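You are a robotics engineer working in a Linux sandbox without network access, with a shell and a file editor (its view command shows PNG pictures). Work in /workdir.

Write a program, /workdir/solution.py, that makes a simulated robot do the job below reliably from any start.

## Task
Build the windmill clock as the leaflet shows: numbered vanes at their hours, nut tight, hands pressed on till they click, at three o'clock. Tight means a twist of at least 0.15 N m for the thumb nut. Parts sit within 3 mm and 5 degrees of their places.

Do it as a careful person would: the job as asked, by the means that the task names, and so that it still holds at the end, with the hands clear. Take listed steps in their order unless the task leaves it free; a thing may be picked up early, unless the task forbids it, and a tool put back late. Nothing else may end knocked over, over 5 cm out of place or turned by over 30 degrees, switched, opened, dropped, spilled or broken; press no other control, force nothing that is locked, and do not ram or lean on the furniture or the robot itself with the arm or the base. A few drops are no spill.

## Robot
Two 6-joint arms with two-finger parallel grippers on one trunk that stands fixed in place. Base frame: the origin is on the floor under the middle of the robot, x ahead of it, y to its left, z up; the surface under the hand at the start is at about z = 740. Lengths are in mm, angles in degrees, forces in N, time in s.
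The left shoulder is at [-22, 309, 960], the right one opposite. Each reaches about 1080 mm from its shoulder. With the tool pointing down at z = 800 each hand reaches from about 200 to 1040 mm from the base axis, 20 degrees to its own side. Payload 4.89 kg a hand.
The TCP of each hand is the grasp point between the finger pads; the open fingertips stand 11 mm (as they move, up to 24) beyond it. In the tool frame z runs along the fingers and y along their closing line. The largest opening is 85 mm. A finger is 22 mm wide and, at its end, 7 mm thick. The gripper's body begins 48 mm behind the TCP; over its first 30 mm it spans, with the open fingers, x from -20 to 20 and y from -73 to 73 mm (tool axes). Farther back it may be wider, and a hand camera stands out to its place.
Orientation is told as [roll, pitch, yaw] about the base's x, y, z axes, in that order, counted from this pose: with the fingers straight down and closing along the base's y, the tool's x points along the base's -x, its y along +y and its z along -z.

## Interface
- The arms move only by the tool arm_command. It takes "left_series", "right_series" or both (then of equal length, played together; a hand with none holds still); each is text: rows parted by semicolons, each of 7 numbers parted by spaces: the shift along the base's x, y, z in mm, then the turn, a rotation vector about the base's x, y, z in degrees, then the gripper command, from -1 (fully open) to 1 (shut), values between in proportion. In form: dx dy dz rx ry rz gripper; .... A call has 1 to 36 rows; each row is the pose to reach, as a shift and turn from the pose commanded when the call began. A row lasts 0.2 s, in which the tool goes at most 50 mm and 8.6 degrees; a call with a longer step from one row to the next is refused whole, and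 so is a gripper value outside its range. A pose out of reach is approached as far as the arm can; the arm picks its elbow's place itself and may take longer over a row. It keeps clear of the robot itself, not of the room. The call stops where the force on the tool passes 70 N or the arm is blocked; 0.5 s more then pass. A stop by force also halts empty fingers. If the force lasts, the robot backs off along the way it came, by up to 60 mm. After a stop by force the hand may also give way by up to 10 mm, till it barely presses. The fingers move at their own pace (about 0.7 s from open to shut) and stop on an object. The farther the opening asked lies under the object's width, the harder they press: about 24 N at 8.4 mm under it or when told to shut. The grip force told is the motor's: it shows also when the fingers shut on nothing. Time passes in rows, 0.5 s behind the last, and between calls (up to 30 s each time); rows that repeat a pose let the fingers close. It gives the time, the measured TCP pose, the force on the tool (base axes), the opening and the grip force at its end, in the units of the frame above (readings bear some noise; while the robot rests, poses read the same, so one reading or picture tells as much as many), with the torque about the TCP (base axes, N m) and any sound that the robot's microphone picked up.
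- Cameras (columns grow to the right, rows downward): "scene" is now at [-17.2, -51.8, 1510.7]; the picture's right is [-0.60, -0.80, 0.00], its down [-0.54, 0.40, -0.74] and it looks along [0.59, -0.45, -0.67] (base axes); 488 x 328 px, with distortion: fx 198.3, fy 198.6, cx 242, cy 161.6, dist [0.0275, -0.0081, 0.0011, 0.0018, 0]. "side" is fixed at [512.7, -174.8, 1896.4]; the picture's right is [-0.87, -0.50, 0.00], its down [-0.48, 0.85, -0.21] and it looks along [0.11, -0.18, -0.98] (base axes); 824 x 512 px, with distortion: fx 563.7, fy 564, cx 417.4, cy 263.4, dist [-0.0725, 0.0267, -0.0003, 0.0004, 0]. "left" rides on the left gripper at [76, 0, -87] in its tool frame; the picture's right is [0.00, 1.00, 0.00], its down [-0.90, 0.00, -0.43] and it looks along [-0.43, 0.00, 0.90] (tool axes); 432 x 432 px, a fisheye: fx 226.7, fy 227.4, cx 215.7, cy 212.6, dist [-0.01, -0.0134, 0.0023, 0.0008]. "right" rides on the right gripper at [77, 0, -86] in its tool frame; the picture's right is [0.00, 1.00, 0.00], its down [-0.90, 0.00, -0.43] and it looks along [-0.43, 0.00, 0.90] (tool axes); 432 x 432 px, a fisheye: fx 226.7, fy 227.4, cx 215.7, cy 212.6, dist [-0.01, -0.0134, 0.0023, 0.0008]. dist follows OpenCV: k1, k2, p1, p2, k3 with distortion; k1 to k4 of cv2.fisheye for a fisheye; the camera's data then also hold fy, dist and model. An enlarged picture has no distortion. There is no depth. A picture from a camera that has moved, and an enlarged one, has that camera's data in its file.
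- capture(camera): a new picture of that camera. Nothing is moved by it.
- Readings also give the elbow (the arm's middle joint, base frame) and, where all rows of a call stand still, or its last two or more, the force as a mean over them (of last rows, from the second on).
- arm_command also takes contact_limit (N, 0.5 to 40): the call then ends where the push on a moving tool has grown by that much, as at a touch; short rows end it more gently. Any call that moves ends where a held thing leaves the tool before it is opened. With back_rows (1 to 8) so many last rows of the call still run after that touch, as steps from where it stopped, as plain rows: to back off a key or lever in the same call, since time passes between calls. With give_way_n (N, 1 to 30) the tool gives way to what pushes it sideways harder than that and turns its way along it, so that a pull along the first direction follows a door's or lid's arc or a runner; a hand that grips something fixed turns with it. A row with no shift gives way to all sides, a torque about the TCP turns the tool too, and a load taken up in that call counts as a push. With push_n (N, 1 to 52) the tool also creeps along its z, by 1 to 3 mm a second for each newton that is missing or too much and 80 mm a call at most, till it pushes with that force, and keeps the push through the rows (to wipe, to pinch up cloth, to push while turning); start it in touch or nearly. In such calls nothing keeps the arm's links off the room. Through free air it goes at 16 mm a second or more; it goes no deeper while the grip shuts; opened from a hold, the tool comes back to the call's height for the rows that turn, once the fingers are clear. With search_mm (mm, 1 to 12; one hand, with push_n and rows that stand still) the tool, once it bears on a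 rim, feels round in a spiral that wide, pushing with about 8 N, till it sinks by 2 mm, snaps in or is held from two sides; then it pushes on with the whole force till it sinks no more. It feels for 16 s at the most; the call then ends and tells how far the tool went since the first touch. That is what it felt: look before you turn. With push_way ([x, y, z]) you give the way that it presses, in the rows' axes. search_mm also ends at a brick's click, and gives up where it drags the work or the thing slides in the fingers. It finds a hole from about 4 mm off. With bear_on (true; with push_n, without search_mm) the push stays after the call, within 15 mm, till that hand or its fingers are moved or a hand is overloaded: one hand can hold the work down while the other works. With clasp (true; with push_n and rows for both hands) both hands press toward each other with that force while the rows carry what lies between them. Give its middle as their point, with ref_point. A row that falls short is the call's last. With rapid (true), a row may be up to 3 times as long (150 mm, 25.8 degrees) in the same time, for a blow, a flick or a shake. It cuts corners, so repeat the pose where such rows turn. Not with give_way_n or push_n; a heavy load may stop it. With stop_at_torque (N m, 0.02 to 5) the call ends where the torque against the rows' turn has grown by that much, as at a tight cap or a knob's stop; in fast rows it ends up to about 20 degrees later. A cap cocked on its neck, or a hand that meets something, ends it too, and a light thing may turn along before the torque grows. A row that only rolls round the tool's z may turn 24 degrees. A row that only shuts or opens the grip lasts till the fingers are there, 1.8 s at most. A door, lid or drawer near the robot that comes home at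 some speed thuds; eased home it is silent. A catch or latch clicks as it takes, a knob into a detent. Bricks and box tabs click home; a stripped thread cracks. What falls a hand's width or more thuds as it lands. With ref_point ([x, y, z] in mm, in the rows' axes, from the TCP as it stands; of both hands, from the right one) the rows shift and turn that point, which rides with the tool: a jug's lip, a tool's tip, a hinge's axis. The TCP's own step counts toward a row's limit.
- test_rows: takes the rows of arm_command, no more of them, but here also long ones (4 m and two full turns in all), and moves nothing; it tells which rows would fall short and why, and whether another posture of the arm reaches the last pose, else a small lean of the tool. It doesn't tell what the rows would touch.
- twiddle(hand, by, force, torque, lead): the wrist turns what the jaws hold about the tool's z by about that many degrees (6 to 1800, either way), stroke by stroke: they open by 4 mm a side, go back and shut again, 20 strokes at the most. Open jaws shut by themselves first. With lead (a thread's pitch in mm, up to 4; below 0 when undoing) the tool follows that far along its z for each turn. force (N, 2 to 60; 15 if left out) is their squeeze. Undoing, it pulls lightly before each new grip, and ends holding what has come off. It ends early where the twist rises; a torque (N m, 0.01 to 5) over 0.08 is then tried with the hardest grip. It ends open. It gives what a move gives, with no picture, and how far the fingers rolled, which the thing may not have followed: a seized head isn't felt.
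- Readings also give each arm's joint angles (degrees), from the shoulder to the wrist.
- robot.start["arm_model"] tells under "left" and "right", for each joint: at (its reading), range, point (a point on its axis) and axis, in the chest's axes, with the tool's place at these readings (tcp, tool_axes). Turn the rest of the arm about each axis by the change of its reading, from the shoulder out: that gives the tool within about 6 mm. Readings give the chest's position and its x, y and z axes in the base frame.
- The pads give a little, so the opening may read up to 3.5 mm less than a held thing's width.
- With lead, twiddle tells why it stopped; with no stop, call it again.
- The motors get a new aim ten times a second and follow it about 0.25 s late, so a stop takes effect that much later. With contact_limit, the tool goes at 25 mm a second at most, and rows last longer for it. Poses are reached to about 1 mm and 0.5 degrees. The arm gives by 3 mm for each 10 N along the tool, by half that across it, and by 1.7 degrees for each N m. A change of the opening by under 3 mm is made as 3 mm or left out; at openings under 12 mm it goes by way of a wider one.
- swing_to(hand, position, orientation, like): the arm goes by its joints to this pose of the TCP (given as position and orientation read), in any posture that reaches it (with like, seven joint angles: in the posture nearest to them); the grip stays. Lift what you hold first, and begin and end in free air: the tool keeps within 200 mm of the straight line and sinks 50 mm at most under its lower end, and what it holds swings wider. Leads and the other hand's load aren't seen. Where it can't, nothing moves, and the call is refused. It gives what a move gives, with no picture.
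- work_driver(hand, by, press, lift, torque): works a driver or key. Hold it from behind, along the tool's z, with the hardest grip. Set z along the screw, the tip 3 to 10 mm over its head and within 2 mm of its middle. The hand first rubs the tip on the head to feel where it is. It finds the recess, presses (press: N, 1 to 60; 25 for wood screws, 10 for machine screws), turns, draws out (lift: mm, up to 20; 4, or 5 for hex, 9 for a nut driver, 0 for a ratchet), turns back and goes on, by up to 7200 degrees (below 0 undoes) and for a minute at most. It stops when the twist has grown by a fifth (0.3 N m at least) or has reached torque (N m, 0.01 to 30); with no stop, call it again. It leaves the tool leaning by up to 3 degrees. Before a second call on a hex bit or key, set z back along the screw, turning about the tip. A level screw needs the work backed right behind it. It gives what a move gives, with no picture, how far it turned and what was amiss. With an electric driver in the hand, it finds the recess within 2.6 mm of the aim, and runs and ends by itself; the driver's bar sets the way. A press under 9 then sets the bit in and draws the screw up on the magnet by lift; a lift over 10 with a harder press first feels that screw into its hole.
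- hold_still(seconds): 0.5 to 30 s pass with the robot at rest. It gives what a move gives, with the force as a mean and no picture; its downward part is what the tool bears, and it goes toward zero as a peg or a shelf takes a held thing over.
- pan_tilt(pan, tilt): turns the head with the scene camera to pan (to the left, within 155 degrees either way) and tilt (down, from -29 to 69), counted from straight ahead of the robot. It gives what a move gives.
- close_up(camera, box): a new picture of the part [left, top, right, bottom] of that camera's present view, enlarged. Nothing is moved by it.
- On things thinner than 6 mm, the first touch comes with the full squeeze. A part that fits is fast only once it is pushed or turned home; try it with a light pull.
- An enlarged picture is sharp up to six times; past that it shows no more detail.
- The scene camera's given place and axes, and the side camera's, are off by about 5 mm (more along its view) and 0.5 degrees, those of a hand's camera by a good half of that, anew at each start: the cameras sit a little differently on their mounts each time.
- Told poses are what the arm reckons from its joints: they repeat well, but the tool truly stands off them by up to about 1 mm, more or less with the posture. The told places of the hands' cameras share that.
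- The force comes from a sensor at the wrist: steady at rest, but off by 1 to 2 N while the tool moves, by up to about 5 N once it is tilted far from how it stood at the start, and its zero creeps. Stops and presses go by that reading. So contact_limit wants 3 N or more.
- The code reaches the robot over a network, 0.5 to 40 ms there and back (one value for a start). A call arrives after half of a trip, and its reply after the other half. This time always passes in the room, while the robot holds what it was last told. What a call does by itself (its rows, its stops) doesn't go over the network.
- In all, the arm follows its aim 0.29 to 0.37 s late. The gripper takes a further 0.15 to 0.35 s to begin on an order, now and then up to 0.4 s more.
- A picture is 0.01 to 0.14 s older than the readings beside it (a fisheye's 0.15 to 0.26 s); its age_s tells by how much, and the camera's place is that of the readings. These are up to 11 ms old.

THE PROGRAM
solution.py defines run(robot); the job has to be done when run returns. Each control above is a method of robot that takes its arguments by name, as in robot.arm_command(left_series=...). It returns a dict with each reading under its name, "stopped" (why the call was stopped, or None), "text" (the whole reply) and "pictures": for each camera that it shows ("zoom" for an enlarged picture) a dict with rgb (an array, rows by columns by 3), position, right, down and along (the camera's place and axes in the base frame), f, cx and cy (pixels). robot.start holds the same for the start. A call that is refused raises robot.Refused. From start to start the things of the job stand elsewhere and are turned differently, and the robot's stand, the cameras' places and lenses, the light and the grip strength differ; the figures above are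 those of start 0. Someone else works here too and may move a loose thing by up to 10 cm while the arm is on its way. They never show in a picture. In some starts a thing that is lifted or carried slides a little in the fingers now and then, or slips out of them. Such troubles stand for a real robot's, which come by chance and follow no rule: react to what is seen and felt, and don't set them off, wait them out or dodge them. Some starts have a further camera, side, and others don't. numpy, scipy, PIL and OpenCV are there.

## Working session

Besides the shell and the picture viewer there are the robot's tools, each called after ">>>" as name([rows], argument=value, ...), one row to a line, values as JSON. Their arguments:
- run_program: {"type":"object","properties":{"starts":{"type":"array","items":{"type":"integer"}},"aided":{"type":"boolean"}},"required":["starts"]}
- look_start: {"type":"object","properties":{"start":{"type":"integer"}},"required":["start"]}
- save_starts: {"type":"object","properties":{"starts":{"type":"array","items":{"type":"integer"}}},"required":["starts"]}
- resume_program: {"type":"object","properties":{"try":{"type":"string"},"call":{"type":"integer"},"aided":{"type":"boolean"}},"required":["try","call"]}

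Start 0 reads:
t: 0.0
left_position: [471.4, -51.5, 1102.9]
left_orientation: [-0.1, 0.0, 0.1]
left_wrist_force: [0.0, 0.0, 0.0]
left_torque: [0.0, 0.0, 0.0]
left_width: 85.1
left_grasp_force: 0.0
left_joint angles: [36.5, 16.4, 0.0, 77.0, 93.4, 90.0, 36.6]
left_elbow: [152.1, 342.9, 1368.1]
right_position: [307.1, -785.8, 1050.1]
right_orientation: [-0.1, -0.1, 0.0]
right_wrist_force: [0.0, 0.0, 0.0]
right_torque: [0.0, 0.0, 0.0]
right_width: 85.1
right_grasp_force: 0.0
right_joint angles: [-73.7, -8.3, 0.0, 111.4, 103.2, 90.0, -73.7]
right_elbow: [50.0, -359.2, 1381.1]
chest position: [0.1, 0.1, 960.0]
chest axes: [[1.0, 0.0004, 0.0], [-0.0004, 1.0, 0.0], [0.0, 0.0, 1.0]]
head pan, tilt: [-37.0, 42.2]
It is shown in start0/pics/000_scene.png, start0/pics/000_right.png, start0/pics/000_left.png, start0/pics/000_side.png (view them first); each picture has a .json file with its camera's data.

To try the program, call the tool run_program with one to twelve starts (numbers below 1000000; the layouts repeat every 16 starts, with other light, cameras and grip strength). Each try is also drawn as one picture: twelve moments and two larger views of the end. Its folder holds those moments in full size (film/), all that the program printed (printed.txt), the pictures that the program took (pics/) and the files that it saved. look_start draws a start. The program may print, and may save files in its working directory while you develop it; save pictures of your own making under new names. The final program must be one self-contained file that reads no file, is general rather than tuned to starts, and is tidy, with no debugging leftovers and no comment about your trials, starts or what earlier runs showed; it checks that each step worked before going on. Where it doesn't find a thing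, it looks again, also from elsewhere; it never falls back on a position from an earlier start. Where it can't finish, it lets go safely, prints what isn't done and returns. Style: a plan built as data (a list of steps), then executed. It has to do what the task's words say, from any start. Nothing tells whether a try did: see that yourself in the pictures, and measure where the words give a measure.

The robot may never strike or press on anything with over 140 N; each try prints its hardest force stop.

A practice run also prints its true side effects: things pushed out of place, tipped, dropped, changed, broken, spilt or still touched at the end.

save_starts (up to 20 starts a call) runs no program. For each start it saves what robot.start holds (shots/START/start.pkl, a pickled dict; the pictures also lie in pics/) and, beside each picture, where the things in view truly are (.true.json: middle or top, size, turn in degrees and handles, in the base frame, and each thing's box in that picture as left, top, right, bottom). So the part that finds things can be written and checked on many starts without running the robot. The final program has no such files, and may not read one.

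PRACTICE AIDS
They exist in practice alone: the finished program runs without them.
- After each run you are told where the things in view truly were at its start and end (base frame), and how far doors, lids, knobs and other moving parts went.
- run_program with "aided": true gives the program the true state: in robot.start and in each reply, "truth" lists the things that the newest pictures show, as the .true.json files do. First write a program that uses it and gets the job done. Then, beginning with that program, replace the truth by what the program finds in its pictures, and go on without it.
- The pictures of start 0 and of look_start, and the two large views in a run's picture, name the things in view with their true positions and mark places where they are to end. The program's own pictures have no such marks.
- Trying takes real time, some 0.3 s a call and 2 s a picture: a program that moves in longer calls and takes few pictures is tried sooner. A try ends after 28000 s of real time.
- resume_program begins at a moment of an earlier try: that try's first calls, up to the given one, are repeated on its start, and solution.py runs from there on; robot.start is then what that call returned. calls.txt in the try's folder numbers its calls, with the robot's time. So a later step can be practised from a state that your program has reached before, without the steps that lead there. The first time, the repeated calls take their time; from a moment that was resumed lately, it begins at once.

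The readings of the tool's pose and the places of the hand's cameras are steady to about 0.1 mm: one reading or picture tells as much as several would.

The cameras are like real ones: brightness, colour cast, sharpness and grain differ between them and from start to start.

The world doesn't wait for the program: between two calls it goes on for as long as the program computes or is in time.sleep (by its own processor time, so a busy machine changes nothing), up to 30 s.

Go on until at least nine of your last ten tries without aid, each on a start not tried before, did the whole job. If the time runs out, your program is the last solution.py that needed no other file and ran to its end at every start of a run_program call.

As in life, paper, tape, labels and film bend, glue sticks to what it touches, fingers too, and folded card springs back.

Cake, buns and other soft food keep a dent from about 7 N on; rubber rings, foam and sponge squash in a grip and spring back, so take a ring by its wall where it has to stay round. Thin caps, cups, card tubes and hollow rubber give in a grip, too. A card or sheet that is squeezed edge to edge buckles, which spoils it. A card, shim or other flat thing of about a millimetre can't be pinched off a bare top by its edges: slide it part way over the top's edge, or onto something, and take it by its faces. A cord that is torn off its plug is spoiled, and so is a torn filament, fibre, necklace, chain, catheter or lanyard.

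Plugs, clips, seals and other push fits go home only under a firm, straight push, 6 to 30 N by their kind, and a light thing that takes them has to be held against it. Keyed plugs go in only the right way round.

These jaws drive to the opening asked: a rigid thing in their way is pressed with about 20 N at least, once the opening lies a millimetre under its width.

```bash
cd /workdir; ls -laR . | head -50; cat start0/pics/*.json; nproc; python3 -c "import cv2, scipy, numpy; print(cv2.__version__, scipy.__version__, numpy.__version__)"
```

```text
.:
total 16
drwxr-xr-x  4 agent agent 4096 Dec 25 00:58 .
drwxr-xr-x 22 root  root  4096 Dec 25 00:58 ..
drwxr-xr-x  2 agent agent 4096 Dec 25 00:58 pics
drwxr-xr-x  3 agent agent 4096 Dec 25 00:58 start0

./pics:
total 8
drwxr-xr-x 2 agent agent 4096 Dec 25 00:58 .
drwxr-xr-x 4 agent agent 4096 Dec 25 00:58 ..

./start0:
total 12
drwxr-xr-x 3 agent agent 4096 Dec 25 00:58 .
drwxr-xr-x 4 agent agent 4096 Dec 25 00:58 ..
drwxr-xr-x 2 agent agent 4096 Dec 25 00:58 pics

./start0/pics:
total 1364
drwxr-xr-x 2 agent agent   4096 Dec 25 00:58 .
drwxr-xr-x 3 agent agent   4096 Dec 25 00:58 ..
-rw-r--r-- 1 agent agent    268 Jan  1  1970 000_left.json
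-rw-r--r-- 1 agent agent 297143 Jan  1  1970 000_left.png
-rw-r--r-- 1 agent agent    270 Jan  1  1970 000_right.json
-rw-r--r-- 1 agent agent 265936 Jan  1  1970 000_right.png
-rw-r--r-- 1 agent agent    273 Jan  1  1970 000_scene.json
-rw-r--r-- 1 agent agent 241278 Jan  1  1970 000_scene.png
-rw-r--r-- 1 agent agent    276 Jan  1  1970 000_side.json
-rw-r--r-- 1 agent agent 563785 Jan  1  1970 000_side.png
{"position": [395.6, -51.6, 1189.5], "right": [0.0002, 1.0, -0.001], "down": [0.9023, 0.0002, 0.4311], "along": [0.4311, -0.0011, -0.9023], "f": 226.7, "cx": 215.7, "cy": 212.6, "fy": 227.4, "dist": [-0.01, -0.0134, 0.0023, 0.0008], "model": "fisheye", "age_s": 0.208}{"position": [229.5, -786.7, 1136.8], "right": [0.0005, 1.0, -0.0014], "down": [0.9018, 0.0001, 0.4321], "along": [0.4322, -0.0015, -0.9018], "f": 226.7, "cx": 215.7, "cy": 212.6, "fy": 227.4, "dist": [-0.01, -0.0134, 0.0023, 0.0008], "model": "fisheye", "age_s": 0.217}{"position": [-17.2, -51.8, 1510.7], "right": [-0.6014, -0.799, 0.0], "down": [-0.5369, 0.4042, -0.7405], "along": [0.5916, -0.4453, -0.672], "f": 198.3, "cx": 242.0, "cy": 161.6, "fy": 198.6, "dist": [0.0275, -0.0081, 0.0011, 0.0018, 0], "model": "radial", "age_s": 0.035}{"position": [512.7, -174.8, 1896.4], "right": [-0.8685, -0.4956, 0.0], "down": [-0.4844, 0.8488, -0.212], "along": [0.1051, -0.1841, -0.9773], "f": 563.7, "cx": 417.4, "cy": 263.4, "fy": 564.0, "dist": [-0.0725, 0.0267, -0.0003, 0.0004, 0], "model": "radial", "age_s": 0.085}2
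4.12.0 1.16.1 2.3.5
```

View /workdir/start0/pics/000_scene.png

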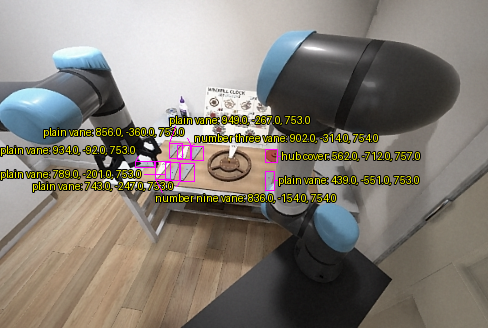

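View /workdir/start0/pics/000_right.png

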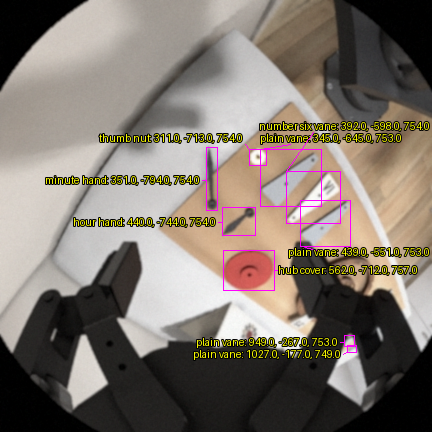

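View /workdir/start0/pics/000_left.png

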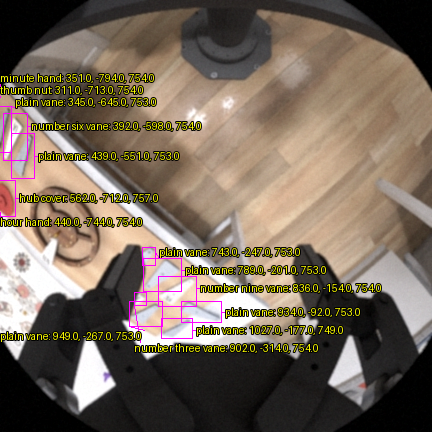

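View /workdir/start0/pics/000_side.png

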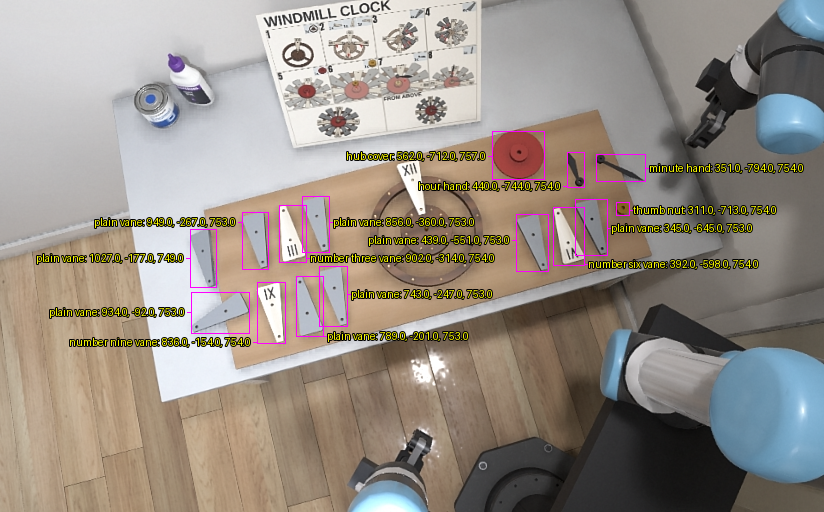

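>>> save_starts(starts=[0,1,2,3,4,5,6,7,8,9,10,11,12,13,14,15])

```text
shots/0: start.pkl, pics/000_scene.true.json, pics/000_right.true.json, pics/000_left.true.json, pics/000_side.true.json
shots/1: start.pkl, pics/000_scene.true.json, pics/000_right.true.json, pics/000_left.true.json, pics/000_side.true.json
shots/2: start.pkl, pics/000_scene.true.json, pics/000_right.true.json, pics/000_left.true.json, pics/000_side.true.json
shots/3: start.pkl, pics/000_scene.true.json, pics/000_right.true.json, pics/000_left.true.json, pics/000_side.true.json
shots/4: start.pkl, pics/000_scene.true.json, pics/000_right.true.json, pics/000_left.true.json, pics/000_side.true.json
shots/5: start.pkl, pics/000_scene.true.json, pics/000_right.true.json, pics/000_left.true.json, pics/000_side.true.json
shots/6: start.pkl, pics/000_scene.true.json, pics/000_right.true.json, pics/000_left.true.json, pics/000_side.true.json
shots/7: start.pkl, pics/000_scene.true.json, pics/000_right.true.json, pics/000_left.true.json, pics/000_side.true.json
shots/8: start.pkl, pics/000_scene.true.json, pics/000_right.true.json, pics/000_left.true.json, pics/000_side.true.json
shots/9: start.pkl, pics/000_scene.true.json, pics/000_right.true.json, pics/000_left.true.json, pics/000_side.true.json
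shots/10: start.pkl, pics/000_scene.true.json, pics/000_right.true.json, pics/000_left.true.json, pics/000_side.true.json
shots/11: start.pkl, pics/000_scene.true.json, pics/000_right.true.json, pics/000_left.true.json, pics/000_side.true.json
shots/12: start.pkl, pics/000_scene.true.json, pics/000_right.true.json, pics/000_left.true.json, pics/000_side.true.json
shots/13: start.pkl, pics/000_scene.true.json, pics/000_right.true.json, pics/000_left.true.json, pics/000_side.true.json
shots/14: start.pkl, pics/000_scene.true.json, pics/000_right.true.json, pics/000_left.true.json, pics/000_side.true.json
shots/15: start.pkl, pics/000_scene.true.json, pics/000_right.true.json, pics/000_left.true.json, pics/000_side.true.json
```

>>> look_start(start=1)

```text
t: 0.0
left_position: [585.9, 236.1, 1047.1]
left_orientation: [0.0, 0.0, 0.0]
left_wrist_force: [0.0, 0.0, 0.0]
left_torque: [0.0, 0.0, 0.0]
left_width: 85.2
left_grasp_force: 0.1
left_joint angles: [5.3, 8.1, 0.0, 95.5, 103.5, 90.0, 5.4]
left_elbow: [119.1, 407.0, 1381.2]
right_position: [516.2, -219.2, 1078.1]
right_orientation: [0.0, 0.0, 0.0]
right_wrist_force: [0.0, 0.0, 0.0]
right_torque: [0.0, 0.0, 0.0]
right_width: 85.2
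right_grasp_force: 0.0
right_joint angles: [8.1, -0.9, 0.0, 100.4, 99.5, 90.0, 8.2]
right_elbow: [52.0, -413.9, 1385.2]
chest position: [0.1, -0.2, 960.1]
chest axes: [[1.0, 0.0, 0.0], [0.0, 1.0, 0.0], [0.0, 0.0, 1.0]]
head pan, tilt: [-2.7, 35.3]
pictures: runs/002_start1/pics/000_scene.png, runs/002_start1/pics/000_right.png, runs/002_start1/pics/000_left.png, runs/002_start1/pics/000_side.png
```

```bash
cd /workdir; ls -R shots/0 runs; python3 -c "
import json,pickle
for c in ['side','scene']:
    t=json.load(open(f'shots/0/pics/000_{c}.true.json'))
    print(c, type(t))
    if isinstance(t,list):
        for x in t: print(x)
    else: print(json.dumps(t)[:6000])
s=pickle.load(open('shots/0/start.pkl','rb'))
for k,v in s.items():
    if k!='pictures': print(k, v)
for k,v in s['pictures'].items(): print(k, {a:b for a,b in v.items() if a!='rgb'})
"
```

```text
runs:
002_start1

runs/002_start1:
pics

runs/002_start1/pics:
000_left.json
000_left.png
000_right.json
000_right.png
000_scene.json
000_scene.png
000_side.json
000_side.png

shots/0:
pics
start.pkl

shots/0/pics:
000_left.json
000_left.png
000_left.true.json
000_right.json
000_right.png
000_right.true.json
000_scene.json
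000_scene.png
000_scene.true.json
000_side.json
000_side.png
000_side.true.json
side <class 'dict'>
{"time_s": 0.0, "things": [{"name": "plain vane", "centre": [439.0, -551.0, 753.0], "size": [50.0, 120.0, 9.0], "yaw": -135.0, "tilt": 0, "foot_top_z": [749.0, 758.0], "box": [516, 214, 548, 271]}, {"name": "plain vane", "centre": [743.0, -247.0, 753.0], "size": [50.0, 120.0, 9.0], "yaw": -135.0, "tilt": 0, "foot_top_z": [749.0, 758.0], "box": [319, 266, 347, 326]}, {"name": "number three vane", "centre": [902.0, -314.0, 754.0], "size": [50.0, 120.0, 10.0], "yaw": 45.0, "tilt": 0, "foot_top_z": [749.0, 759.0], "box": [279, 205, 306, 262]}, {"name": "plain vane", "centre": [345.0, -645.0, 753.0], "size": [50.0, 120.0, 9.0], "yaw": -135.0, "tilt": 0, "foot_top_z": [749.0, 758.0], "box": [575, 199, 607, 255]}, {"name": "plain vane", "centre": [789.0, -201.0, 753.0], "size": [50.0, 120.0, 9.0], "yaw": 45.0, "tilt": 0, "foot_top_z": [749.0, 758.0], "box": [296, 276, 323, 336]}, {"name": "number six vane", "centre": [392.0, -598.0, 754.0], "size": [50.0, 120.0, 10.0], "yaw": 45.0, "tilt": 0, "foot_top_z": [749.0, 759.0], "box": [553, 207, 584, 265]}, {"name": "plain vane", "centre": [934.0, -92.0, 753.0], "size": [50.0, 120.0, 9.0], "yaw": 149.0, "tilt": 0, "foot_top_z": [749.0, 758.0], "box": [191, 292, 249, 333]}, {"name": "plain vane", "centre": [856.0, -360.0, 753.0], "size": [50.0, 120.0, 9.0], "yaw": -135.0, "tilt": 0, "foot_top_z": [749.0, 758.0], "box": [302, 196, 329, 252]}, {"name": "number nine vane", "centre": [836.0, -154.0, 754.0], "size": [50.0, 120.0, 10.0], "yaw": -135.0, "tilt": 0, "foot_top_z": [749.0, 759.0], "box": [257, 282, 285, 343]}, {"name": "plain vane", "centre": [949.0, -267.0, 753.0], "size": [50.0, 120.0, 9.0], "yaw": -135.0, "tilt": 0, "foot_top_z":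 [749.0, 758.0], "box": [242, 212, 268, 269]}, {"name": "plain vane", "centre": [1027.0, -177.0, 749.0], "size": [50.0, 120.0, 9.0], "yaw": -135.0, "tilt": 18, "foot_top_z": [734.0, 764.0], "box": [190, 229, 216, 287]}, {"name": "hub cover", "centre": [562.0, -712.0, 757.0], "size": [112.0, 107.0, 16.0], "yaw": 20.0, "tilt": 0, "foot_top_z": [749.0, 765.0], "box": [492, 131, 544, 179]}, {"name": "thumb nut", "centre": [311.0, -713.0, 754.0], "size": [27.0, 27.0, 10.0], "yaw": 162.0, "tilt": 0, "foot_top_z": [749.0, 759.0], "box": [616, 202, 629, 215]}, {"name": "hour hand", "centre": [440.0, -744.0, 754.0], "size": [83.0, 18.0, 10.0], "yaw": -45.0, "tilt": 0, "foot_top_z": [749.0, 759.0], "box": [567, 152, 584, 187]}, {"name": "minute hand", "centre": [351.0, -794.0, 754.0], "size": [18.0, 117.0, 10.0], "yaw": 93.0, "tilt": 0, "foot_top_z": [749.0, 759.0], "box": [596, 154, 645, 181]}]}
scene <class 'dict'>
{"time_s": 0.0, "things": [{"name": "plain vane", "centre": [439.0, -551.0, 753.0], "size": [50.0, 120.0, 9.0], "yaw": -135.0, "tilt": 0, "foot_top_z": [749.0, 758.0], "box": [265, 171, 274, 190]}, {"name": "plain vane", "centre": [743.0, -247.0, 753.0], "size": [50.0, 120.0, 9.0], "yaw": -135.0, "tilt": 0, "foot_top_z": [749.0, 758.0], "box": [180, 163, 194, 181]}, {"name": "number three vane", "centre": [902.0, -314.0, 754.0], "size": [50.0, 120.0, 10.0], "yaw": 45.0, "tilt": 0, "foot_top_z": [749.0, 759.0], "box": [177, 145, 190, 159]}, {"name": "plain vane", "centre": [345.0, -645.0, 753.0], "size": [50.0, 120.0, 9.0], "yaw": -135.0, "tilt": 0, "foot_top_z": [749.0, 758.0]}, {"name": "plain vane", "centre": [789.0, -201.0, 753.0], "size": [50.0, 120.0, 9.0], "yaw": 45.0, "tilt": 0, "foot_top_z": [749.0, 758.0], "box": [165, 162, 179, 180]}, {"name": "number six vane",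 "centre": [392.0, -598.0, 754.0], "size": [50.0, 120.0, 10.0], "yaw": 45.0, "tilt": 0, "foot_top_z": [749.0, 759.0]}, {"name": "plain vane", "centre": [934.0, -92.0, 753.0], "size": [50.0, 120.0, 9.0], "yaw": 149.0, "tilt": 0, "foot_top_z": [749.0, 758.0], "box": [135, 161, 154, 167]}, {"name": "plain vane", "centre": [856.0, -360.0, 753.0], "size": [50.0, 120.0, 9.0], "yaw": -135.0, "tilt": 0, "foot_top_z": [749.0, 758.0], "box": [191, 146, 203, 160]}, {"name": "number nine vane", "centre": [836.0, -154.0, 754.0], "size": [50.0, 120.0, 10.0], "yaw": -135.0, "tilt": 0, "foot_top_z": [749.0, 759.0], "box": [155, 161, 170, 179]}, {"name": "plain vane", "centre": [949.0, -267.0, 753.0], "size": [50.0, 120.0, 9.0], "yaw": -135.0, "tilt": 0, "foot_top_z": [749.0, 758.0], "box": [169, 143, 182, 158]}, {"name": "plain vane", "centre": [1027.0, -177.0, 749.0], "size": [50.0, 120.0, 9.0], "yaw": -135.0, "tilt": 18, "foot_top_z": [734.0, 764.0]}, {"name": "hub cover", "centre": [562.0, -712.0, 757.0], "size": [112.0, 107.0, 16.0], "yaw": 20.0, "tilt": 0, "foot_top_z": [749.0, 765.0], "box": [265, 149, 277, 162]}, {"name": "thumb nut", "centre": [311.0, -713.0, 754.0], "size": [27.0, 27.0, 10.0], "yaw": 162.0, "tilt": 0, "foot_top_z": [749.0, 759.0]}, {"name": "hour hand", "centre": [440.0, -744.0, 754.0], "size": [83.0, 18.0, 10.0], "yaw": -45.0, "tilt": 0, "foot_top_z": [749.0, 759.0]}, {"name": "minute hand", "centre": [351.0, -794.0, 754.0], "size": [18.0, 117.0, 10.0], "yaw": 93.0, "tilt": 0, "foot_top_z": [749.0, 759.0]}]}
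stopped None
text t: 0.0
left_position: [471.4, -51.5, 1102.9]
left_orientation: [-0.1, 0.0, 0.1]
left_wrist_force: [0.0, 0.0, 0.0]
left_torque: [0.0, 0.0, 0.0]
left_width: 85.1
left_grasp_force: 0.0
left_joint angles: [36.5, 16.4, 0.0, 77.0, 93.4, 90.0, 36.6]
left_elbow: [152.1, 342.9, 1368.1]
right_position: [307.1, -785.8, 1050.1]
right_orientation: [-0.1, -0.1, 0.0]
right_wrist_force: [0.0, 0.0, 0.0]
right_torque: [0.0, 0.0, 0.0]
right_width: 85.1
right_grasp_force: 0.0
right_joint angles: [-73.7, -8.3, 0.0, 111.4, 103.2, 90.0, -73.7]
right_elbow: [50.0, -359.2, 1381.1]
chest position: [0.1, 0.1, 960.0]
chest axes: [[1.0, 0.0004, 0.0], [-0.0004, 1.0, 0.0], [0.0, 0.0, 1.0]]
head pan, tilt: [-37.0, 42.2]
t 0.0
left_position [471.4, -51.5, 1102.9]
left_orientation [-0.1, 0.0, 0.1]
left_wrist_force [0.0, 0.0, 0.0]
left_torque [0.0, 0.0, 0.0]
left_width 85.1
left_grasp_force 0.0
left_joint angles [36.5, 16.4, 0.0, 77.0, 93.4, 90.0, 36.6]
left_elbow [152.1, 342.9, 1368.1]
right_position [307.1, -785.8, 1050.1]
right_orientation [-0.1, -0.1, 0.0]
right_wrist_force [0.0, 0.0, 0.0]
right_torque [0.0, 0.0, 0.0]
right_width 85.1
right_grasp_force 0.0
right_joint angles [-73.7, -8.3, 0.0, 111.4, 103.2, 90.0, -73.7]
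right_elbow [50.0, -359.2, 1381.1]
chest position [0.1, 0.1, 960.0]
chest axes [[1.0, 0.0004, 0.0], [-0.0004, 1.0, 0.0], [0.0, 0.0, 1.0]]
head pan, tilt [-37.0, 42.2]
arm_model {'left': {'at': [36.51, 16.36, 0.0, 77.04, 93.43, 89.96, 36.55], 'range': [[-170.0, 170.0], [-95.0, 112.0], [0.0, 0.0], [2.0, 164.0], [-66.0, 273.0], [-170.0, 170.0], [-175.0, 175.0]], 'point': [[60.0, 420.0, 0.0], [-22.1, 309.1, 0.0], [-22.1, 309.1, 0.0], [152.0, 343.2, 407.8], [466.5, 110.3, 384.6], [391.0, 8.2, 384.6], [471.3, -51.3, 284.6]], 'axis': [[0.0, 0.0, -1.0], [0.595, 0.8037, 0.0], [0.0, 0.0, 0.0], [0.595, 0.8037, 0.0], [-0.595, -0.8037, 0.0], [0.8037, -0.595, 0.0006], [0.0, 0.0009, 1.0]], 'slides': [False, False, False, False, False, False, False], 'tcp': [471.3, -51.5, 142.6], 'tool_axes': [[-1.0, -0.0007, 0.0], [-0.0007, 1.0, -0.0009], [0.0, -0.0009, -1.0]]}, 'right': {'at': [-73.69, -8.34, 0.0, 111.41, 103.19, 89.97, -73.7], 'range': [[-170.0, 170.0], [-95.0, 112.0], [0.0, 0.0], [2.0, 164.0], [-66.0, 273.0], [-170.0, 170.0], [-175.0, 175.0]], 'point': [[60.0, -420.0, 0.0], [192.4, -381.2, 0.0], [192.4, -381.2, 0.0], [49.4, -358.9, 420.5], [156.7, -725.4, 331.8], [278.5, -689.7, 331.8], [306.7, -785.8, 232.0]], 'axis': [[0.0, 0.0, 1.0], [0.9597, 0.2809, 0.0], [0.0, 0.0, 0.0], [0.9597, 0.2809, 0.0], [-0.9597, -0.2809, 0.0], [-0.2809, 0.9597, -0.0019], [0.0011, -0.0017, -1.0]], 'slides': [False, False, False, False, False, False, False], 'tcp': [306.9, -786.1, 90.0], 'tool_axes': [[-1.0, -0.0003, -0.0011], [-0.0003, 1.0, -0.0017], [0.0011, -0.0017, -1.0]]}}
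scene {'position': array([ -17.2,  -51.8, 1510.7]), 'right': array([-0.6014, -0.799 ,  0.    ]), 'down': array([-0.5369,  0.4042, -0.7405]), 'along': array([ 0.5916, -0.4453, -0.672 ]), 'f': 198.3, 'cx': 242.0, 'cy': 161.6, 'fy': 198.6, 'dist': array([ 0.0275, -0.0081,  0.0011,  0.0018,  0.    ]), 'model': 'radial', 'age_s': 0.035}
right {'position': array([ 229.5, -786.7, 1136.8]), 'right': array([ 5.0e-04,  1.0e+00, -1.4e-03]), 'down': array([9.018e-01, 1.000e-04, 4.321e-01]), 'along': array([ 0.4322, -0.0015, -0.9018]), 'f': 226.7, 'cx': 215.7, 'cy': 212.6, 'fy': 227.4, 'dist': array([-0.01  , -0.0134,  0.0023,  0.0008]), 'model': 'fisheye', 'age_s': 0.217}
left {'position': array([ 395.6,  -51.6, 1189.5]), 'right': array([ 2.e-04,  1.e+00, -1.e-03]), 'down': array([9.023e-01, 2.000e-04, 4.311e-01]), 'along': array([ 0.4311, -0.0011, -0.9023]), 'f': 226.7, 'cx': 215.7, 'cy': 212.6, 'fy': 227.4, 'dist': array([-0.01  , -0.0134,  0.0023,  0.0008]), 'model': 'fisheye', 'age_s': 0.208}
side {'position': array([ 512.7, -174.8, 1896.4]), 'right': array([-0.8685, -0.4956,  0.    ]), 'down': array([-0.4844,  0.8488, -0.212 ]), 'along': array([ 0.1051, -0.1841, -0.9773]), 'f': 563.7, 'cx': 417.4, 'cy': 263.4, 'fy': 564.0, 'dist': array([-0.0725,  0.0267, -0.0003,  0.0004,  0.    ]), 'model': 'radial', 'age_s': 0.085}
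```

View /workdir/runs/002_start1/pics/000_side.png

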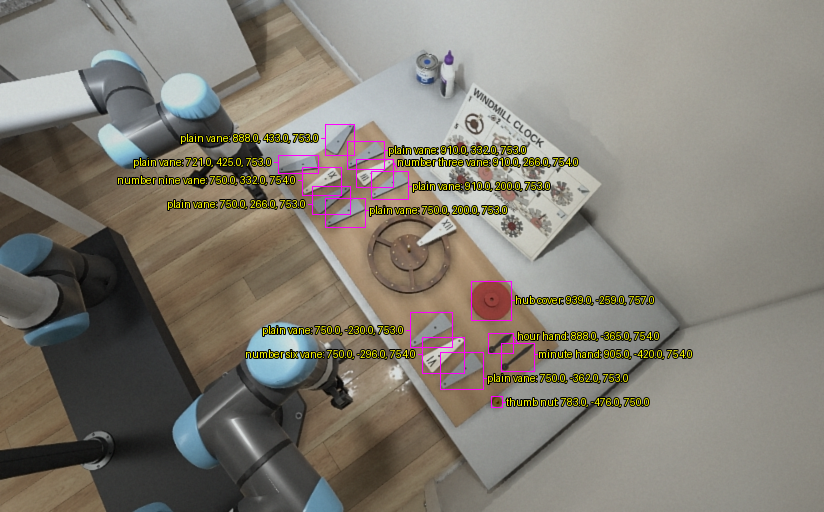

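```bash
cd /workdir; mkdir -p tmp; python3 -c "
import cv2,numpy as np,json,pickle
for g in range(2):
    ims=[cv2.imread(f'shots/{i}/pics/000_side.png') for i in range(g*8,g*8+8)]
    ims=[cv2.putText(cv2.resize(im,(824,512)),str(g*8+i),(10,30),0,1,(0,0,255),2) for i,im in enumerate(ims)]
    m=np.vstack([np.hstack(ims[r*2:r*2+2]) for r in range(4)])
    cv2.imwrite(f'tmp/m{g}.png',m)
for i in range(16):
    s=pickle.load(open(f'shots/{i}/start.pkl','rb'))
    print(i,s['left_position'],s['right_position'],s['head pan, tilt'], s['chest position'], {k:(v['rgb'].shape,v['f']) for k,v in s['pictures'].items()})
"
```

```text
0 [471.4, -51.5, 1102.9] [307.1, -785.8, 1050.1] [-37.0, 42.2] [0.1, 0.1, 960.0] {'scene': ((328, 488, 3), 198.3), 'right': ((432, 432, 3), 226.7), 'left': ((432, 432, 3), 226.7), 'side': ((512, 824, 3), 563.7)}
1 [585.9, 236.1, 1047.1] [516.2, -219.2, 1078.1] [-2.7, 35.3] [0.1, -0.2, 960.1] {'scene': ((328, 488, 3), 207.2), 'right': ((432, 432, 3), 226.7), 'left': ((432, 432, 3), 226.7), 'side': ((512, 824, 3), 407.0)}
2 [536.5, 162.4, 1071.6] [650.9, -306.9, 1013.4] [-5.3, 33.9] [-0.1, 0.0, 959.9] {'scene': ((328, 488, 3), 240.4), 'right': ((432, 432, 3), 226.7), 'left': ((432, 432, 3), 226.7), 'side': ((512, 824, 3), 438.3)}
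3 [697.8, 330.5, 1055.1] [603.9, -279.4, 1063.3] [1.2, 36.0] [-0.0, 0.1, 960.0] {'scene': ((328, 488, 3), 245.0), 'right': ((432, 432, 3), 226.7), 'left': ((432, 432, 3), 226.7), 'side': ((512, 824, 3), 522.2)}
4 [647.2, 324.6, 1062.0] [592.2, -281.1, 993.2] [2.2, 43.5] [-0.2, -0.0, 960.0] {'scene': ((328, 488, 3), 197.1), 'right': ((432, 432, 3), 226.7), 'left': ((432, 432, 3), 226.7), 'side': ((512, 824, 3), 419.7)}
5 [609.8, 248.8, 1097.4] [583.2, -312.5, 1084.5] [1.6, 43.5] [0.1, -0.2, 960.1] {'scene': ((328, 488, 3), 253.6), 'right': ((432, 432, 3), 226.7), 'left': ((432, 432, 3), 226.7), 'side': ((512, 824, 3), 488.0)}
6 [599.7, 256.6, 1002.8] [546.7, -281.0, 1057.0] [8.7, 38.1] [0.3, -0.0, 959.9] {'scene': ((328, 488, 3), 255.2), 'right': ((432, 432, 3), 226.7), 'left': ((432, 432, 3), 226.7), 'side': ((512, 824, 3), 505.6)}
7 [542.7, 140.5, 1051.0] [706.0, -375.7, 1009.1] [6.0, 36.1] [-0.1, 0.0, 960.0] {'scene': ((328, 488, 3), 222.7), 'right': ((432, 432, 3), 226.7), 'left': ((432, 432, 3), 226.7), 'side': ((512, 824, 3), 614.6)}
8 [534.0, 170.1, 1047.7] [574.7, -335.3, 1078.9] [1.8, 43.1] [-0.1, 0.1, 959.8] {'scene': ((328, 488, 3), 241.1), 'right': ((432, 432, 3), 226.7), 'left': ((432, 432, 3), 226.7), 'side': ((512, 824, 3), 647.9)}
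9 [526.2, 275.0, 1016.9] [533.9, -173.8, 1002.0] [5.7, 44.1] [0.1, -0.0, 960.1] {'scene': ((328, 488, 3), 244.7), 'right': ((432, 432, 3), 226.7), 'left': ((432, 432, 3), 226.7), 'side': ((512, 824, 3), 614.0)}
10 [442.5, 433.1, 1022.4] [147.2, -662.8, 1006.9] [-35.4, 39.2] [-0.1, -0.0, 960.0] {'scene': ((328, 488, 3), 245.6), 'right': ((432, 432, 3), 226.7), 'left': ((432, 432, 3), 226.7), 'side': ((512, 824, 3), 535.9)}
11 [539.1, 154.1, 1076.3] [598.0, -269.2, 1034.1] [-7.6, 39.4] [0.0, -0.1, 960.0] {'scene': ((328, 488, 3), 203.1), 'right': ((432, 432, 3), 226.7), 'left': ((432, 432, 3), 226.7), 'side': ((512, 824, 3), 626.6)}
12 [558.4, 256.7, 1034.8] [708.7, -306.8, 1012.3] [4.7, 44.4] [-0.1, -0.1, 960.0] {'scene': ((328, 488, 3), 196.7), 'right': ((432, 432, 3), 226.7), 'left': ((432, 432, 3), 226.7), 'side': ((512, 824, 3), 629.2)}
13 [621.2, 267.7, 1095.7] [623.4, -259.9, 1070.9] [-0.1, 41.9] [0.1, -0.1, 960.1] {'scene': ((328, 488, 3), 198.6), 'right': ((432, 432, 3), 226.7), 'left': ((432, 432, 3), 226.7), 'side': ((512, 824, 3), 570.4)}
14 [509.1, 235.1, 1096.3] [689.0, -285.4, 1048.0] [4.1, 41.8] [0.1, -0.0, 959.9] {'scene': ((328, 488, 3), 202.6), 'right': ((432, 432, 3), 226.7), 'left': ((432, 432, 3), 226.7), 'side': ((512, 824, 3), 473.8)}
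15 [598.3, 237.9, 1059.6] [686.2, -399.1, 1028.9] [3.8, 43.0] [0.0, -0.0, 959.9] {'scene': ((328, 488, 3), 188.0), 'right': ((432, 432, 3), 226.7), 'left': ((432, 432, 3), 226.7), 'side': ((512, 824, 3), 612.2)}
```

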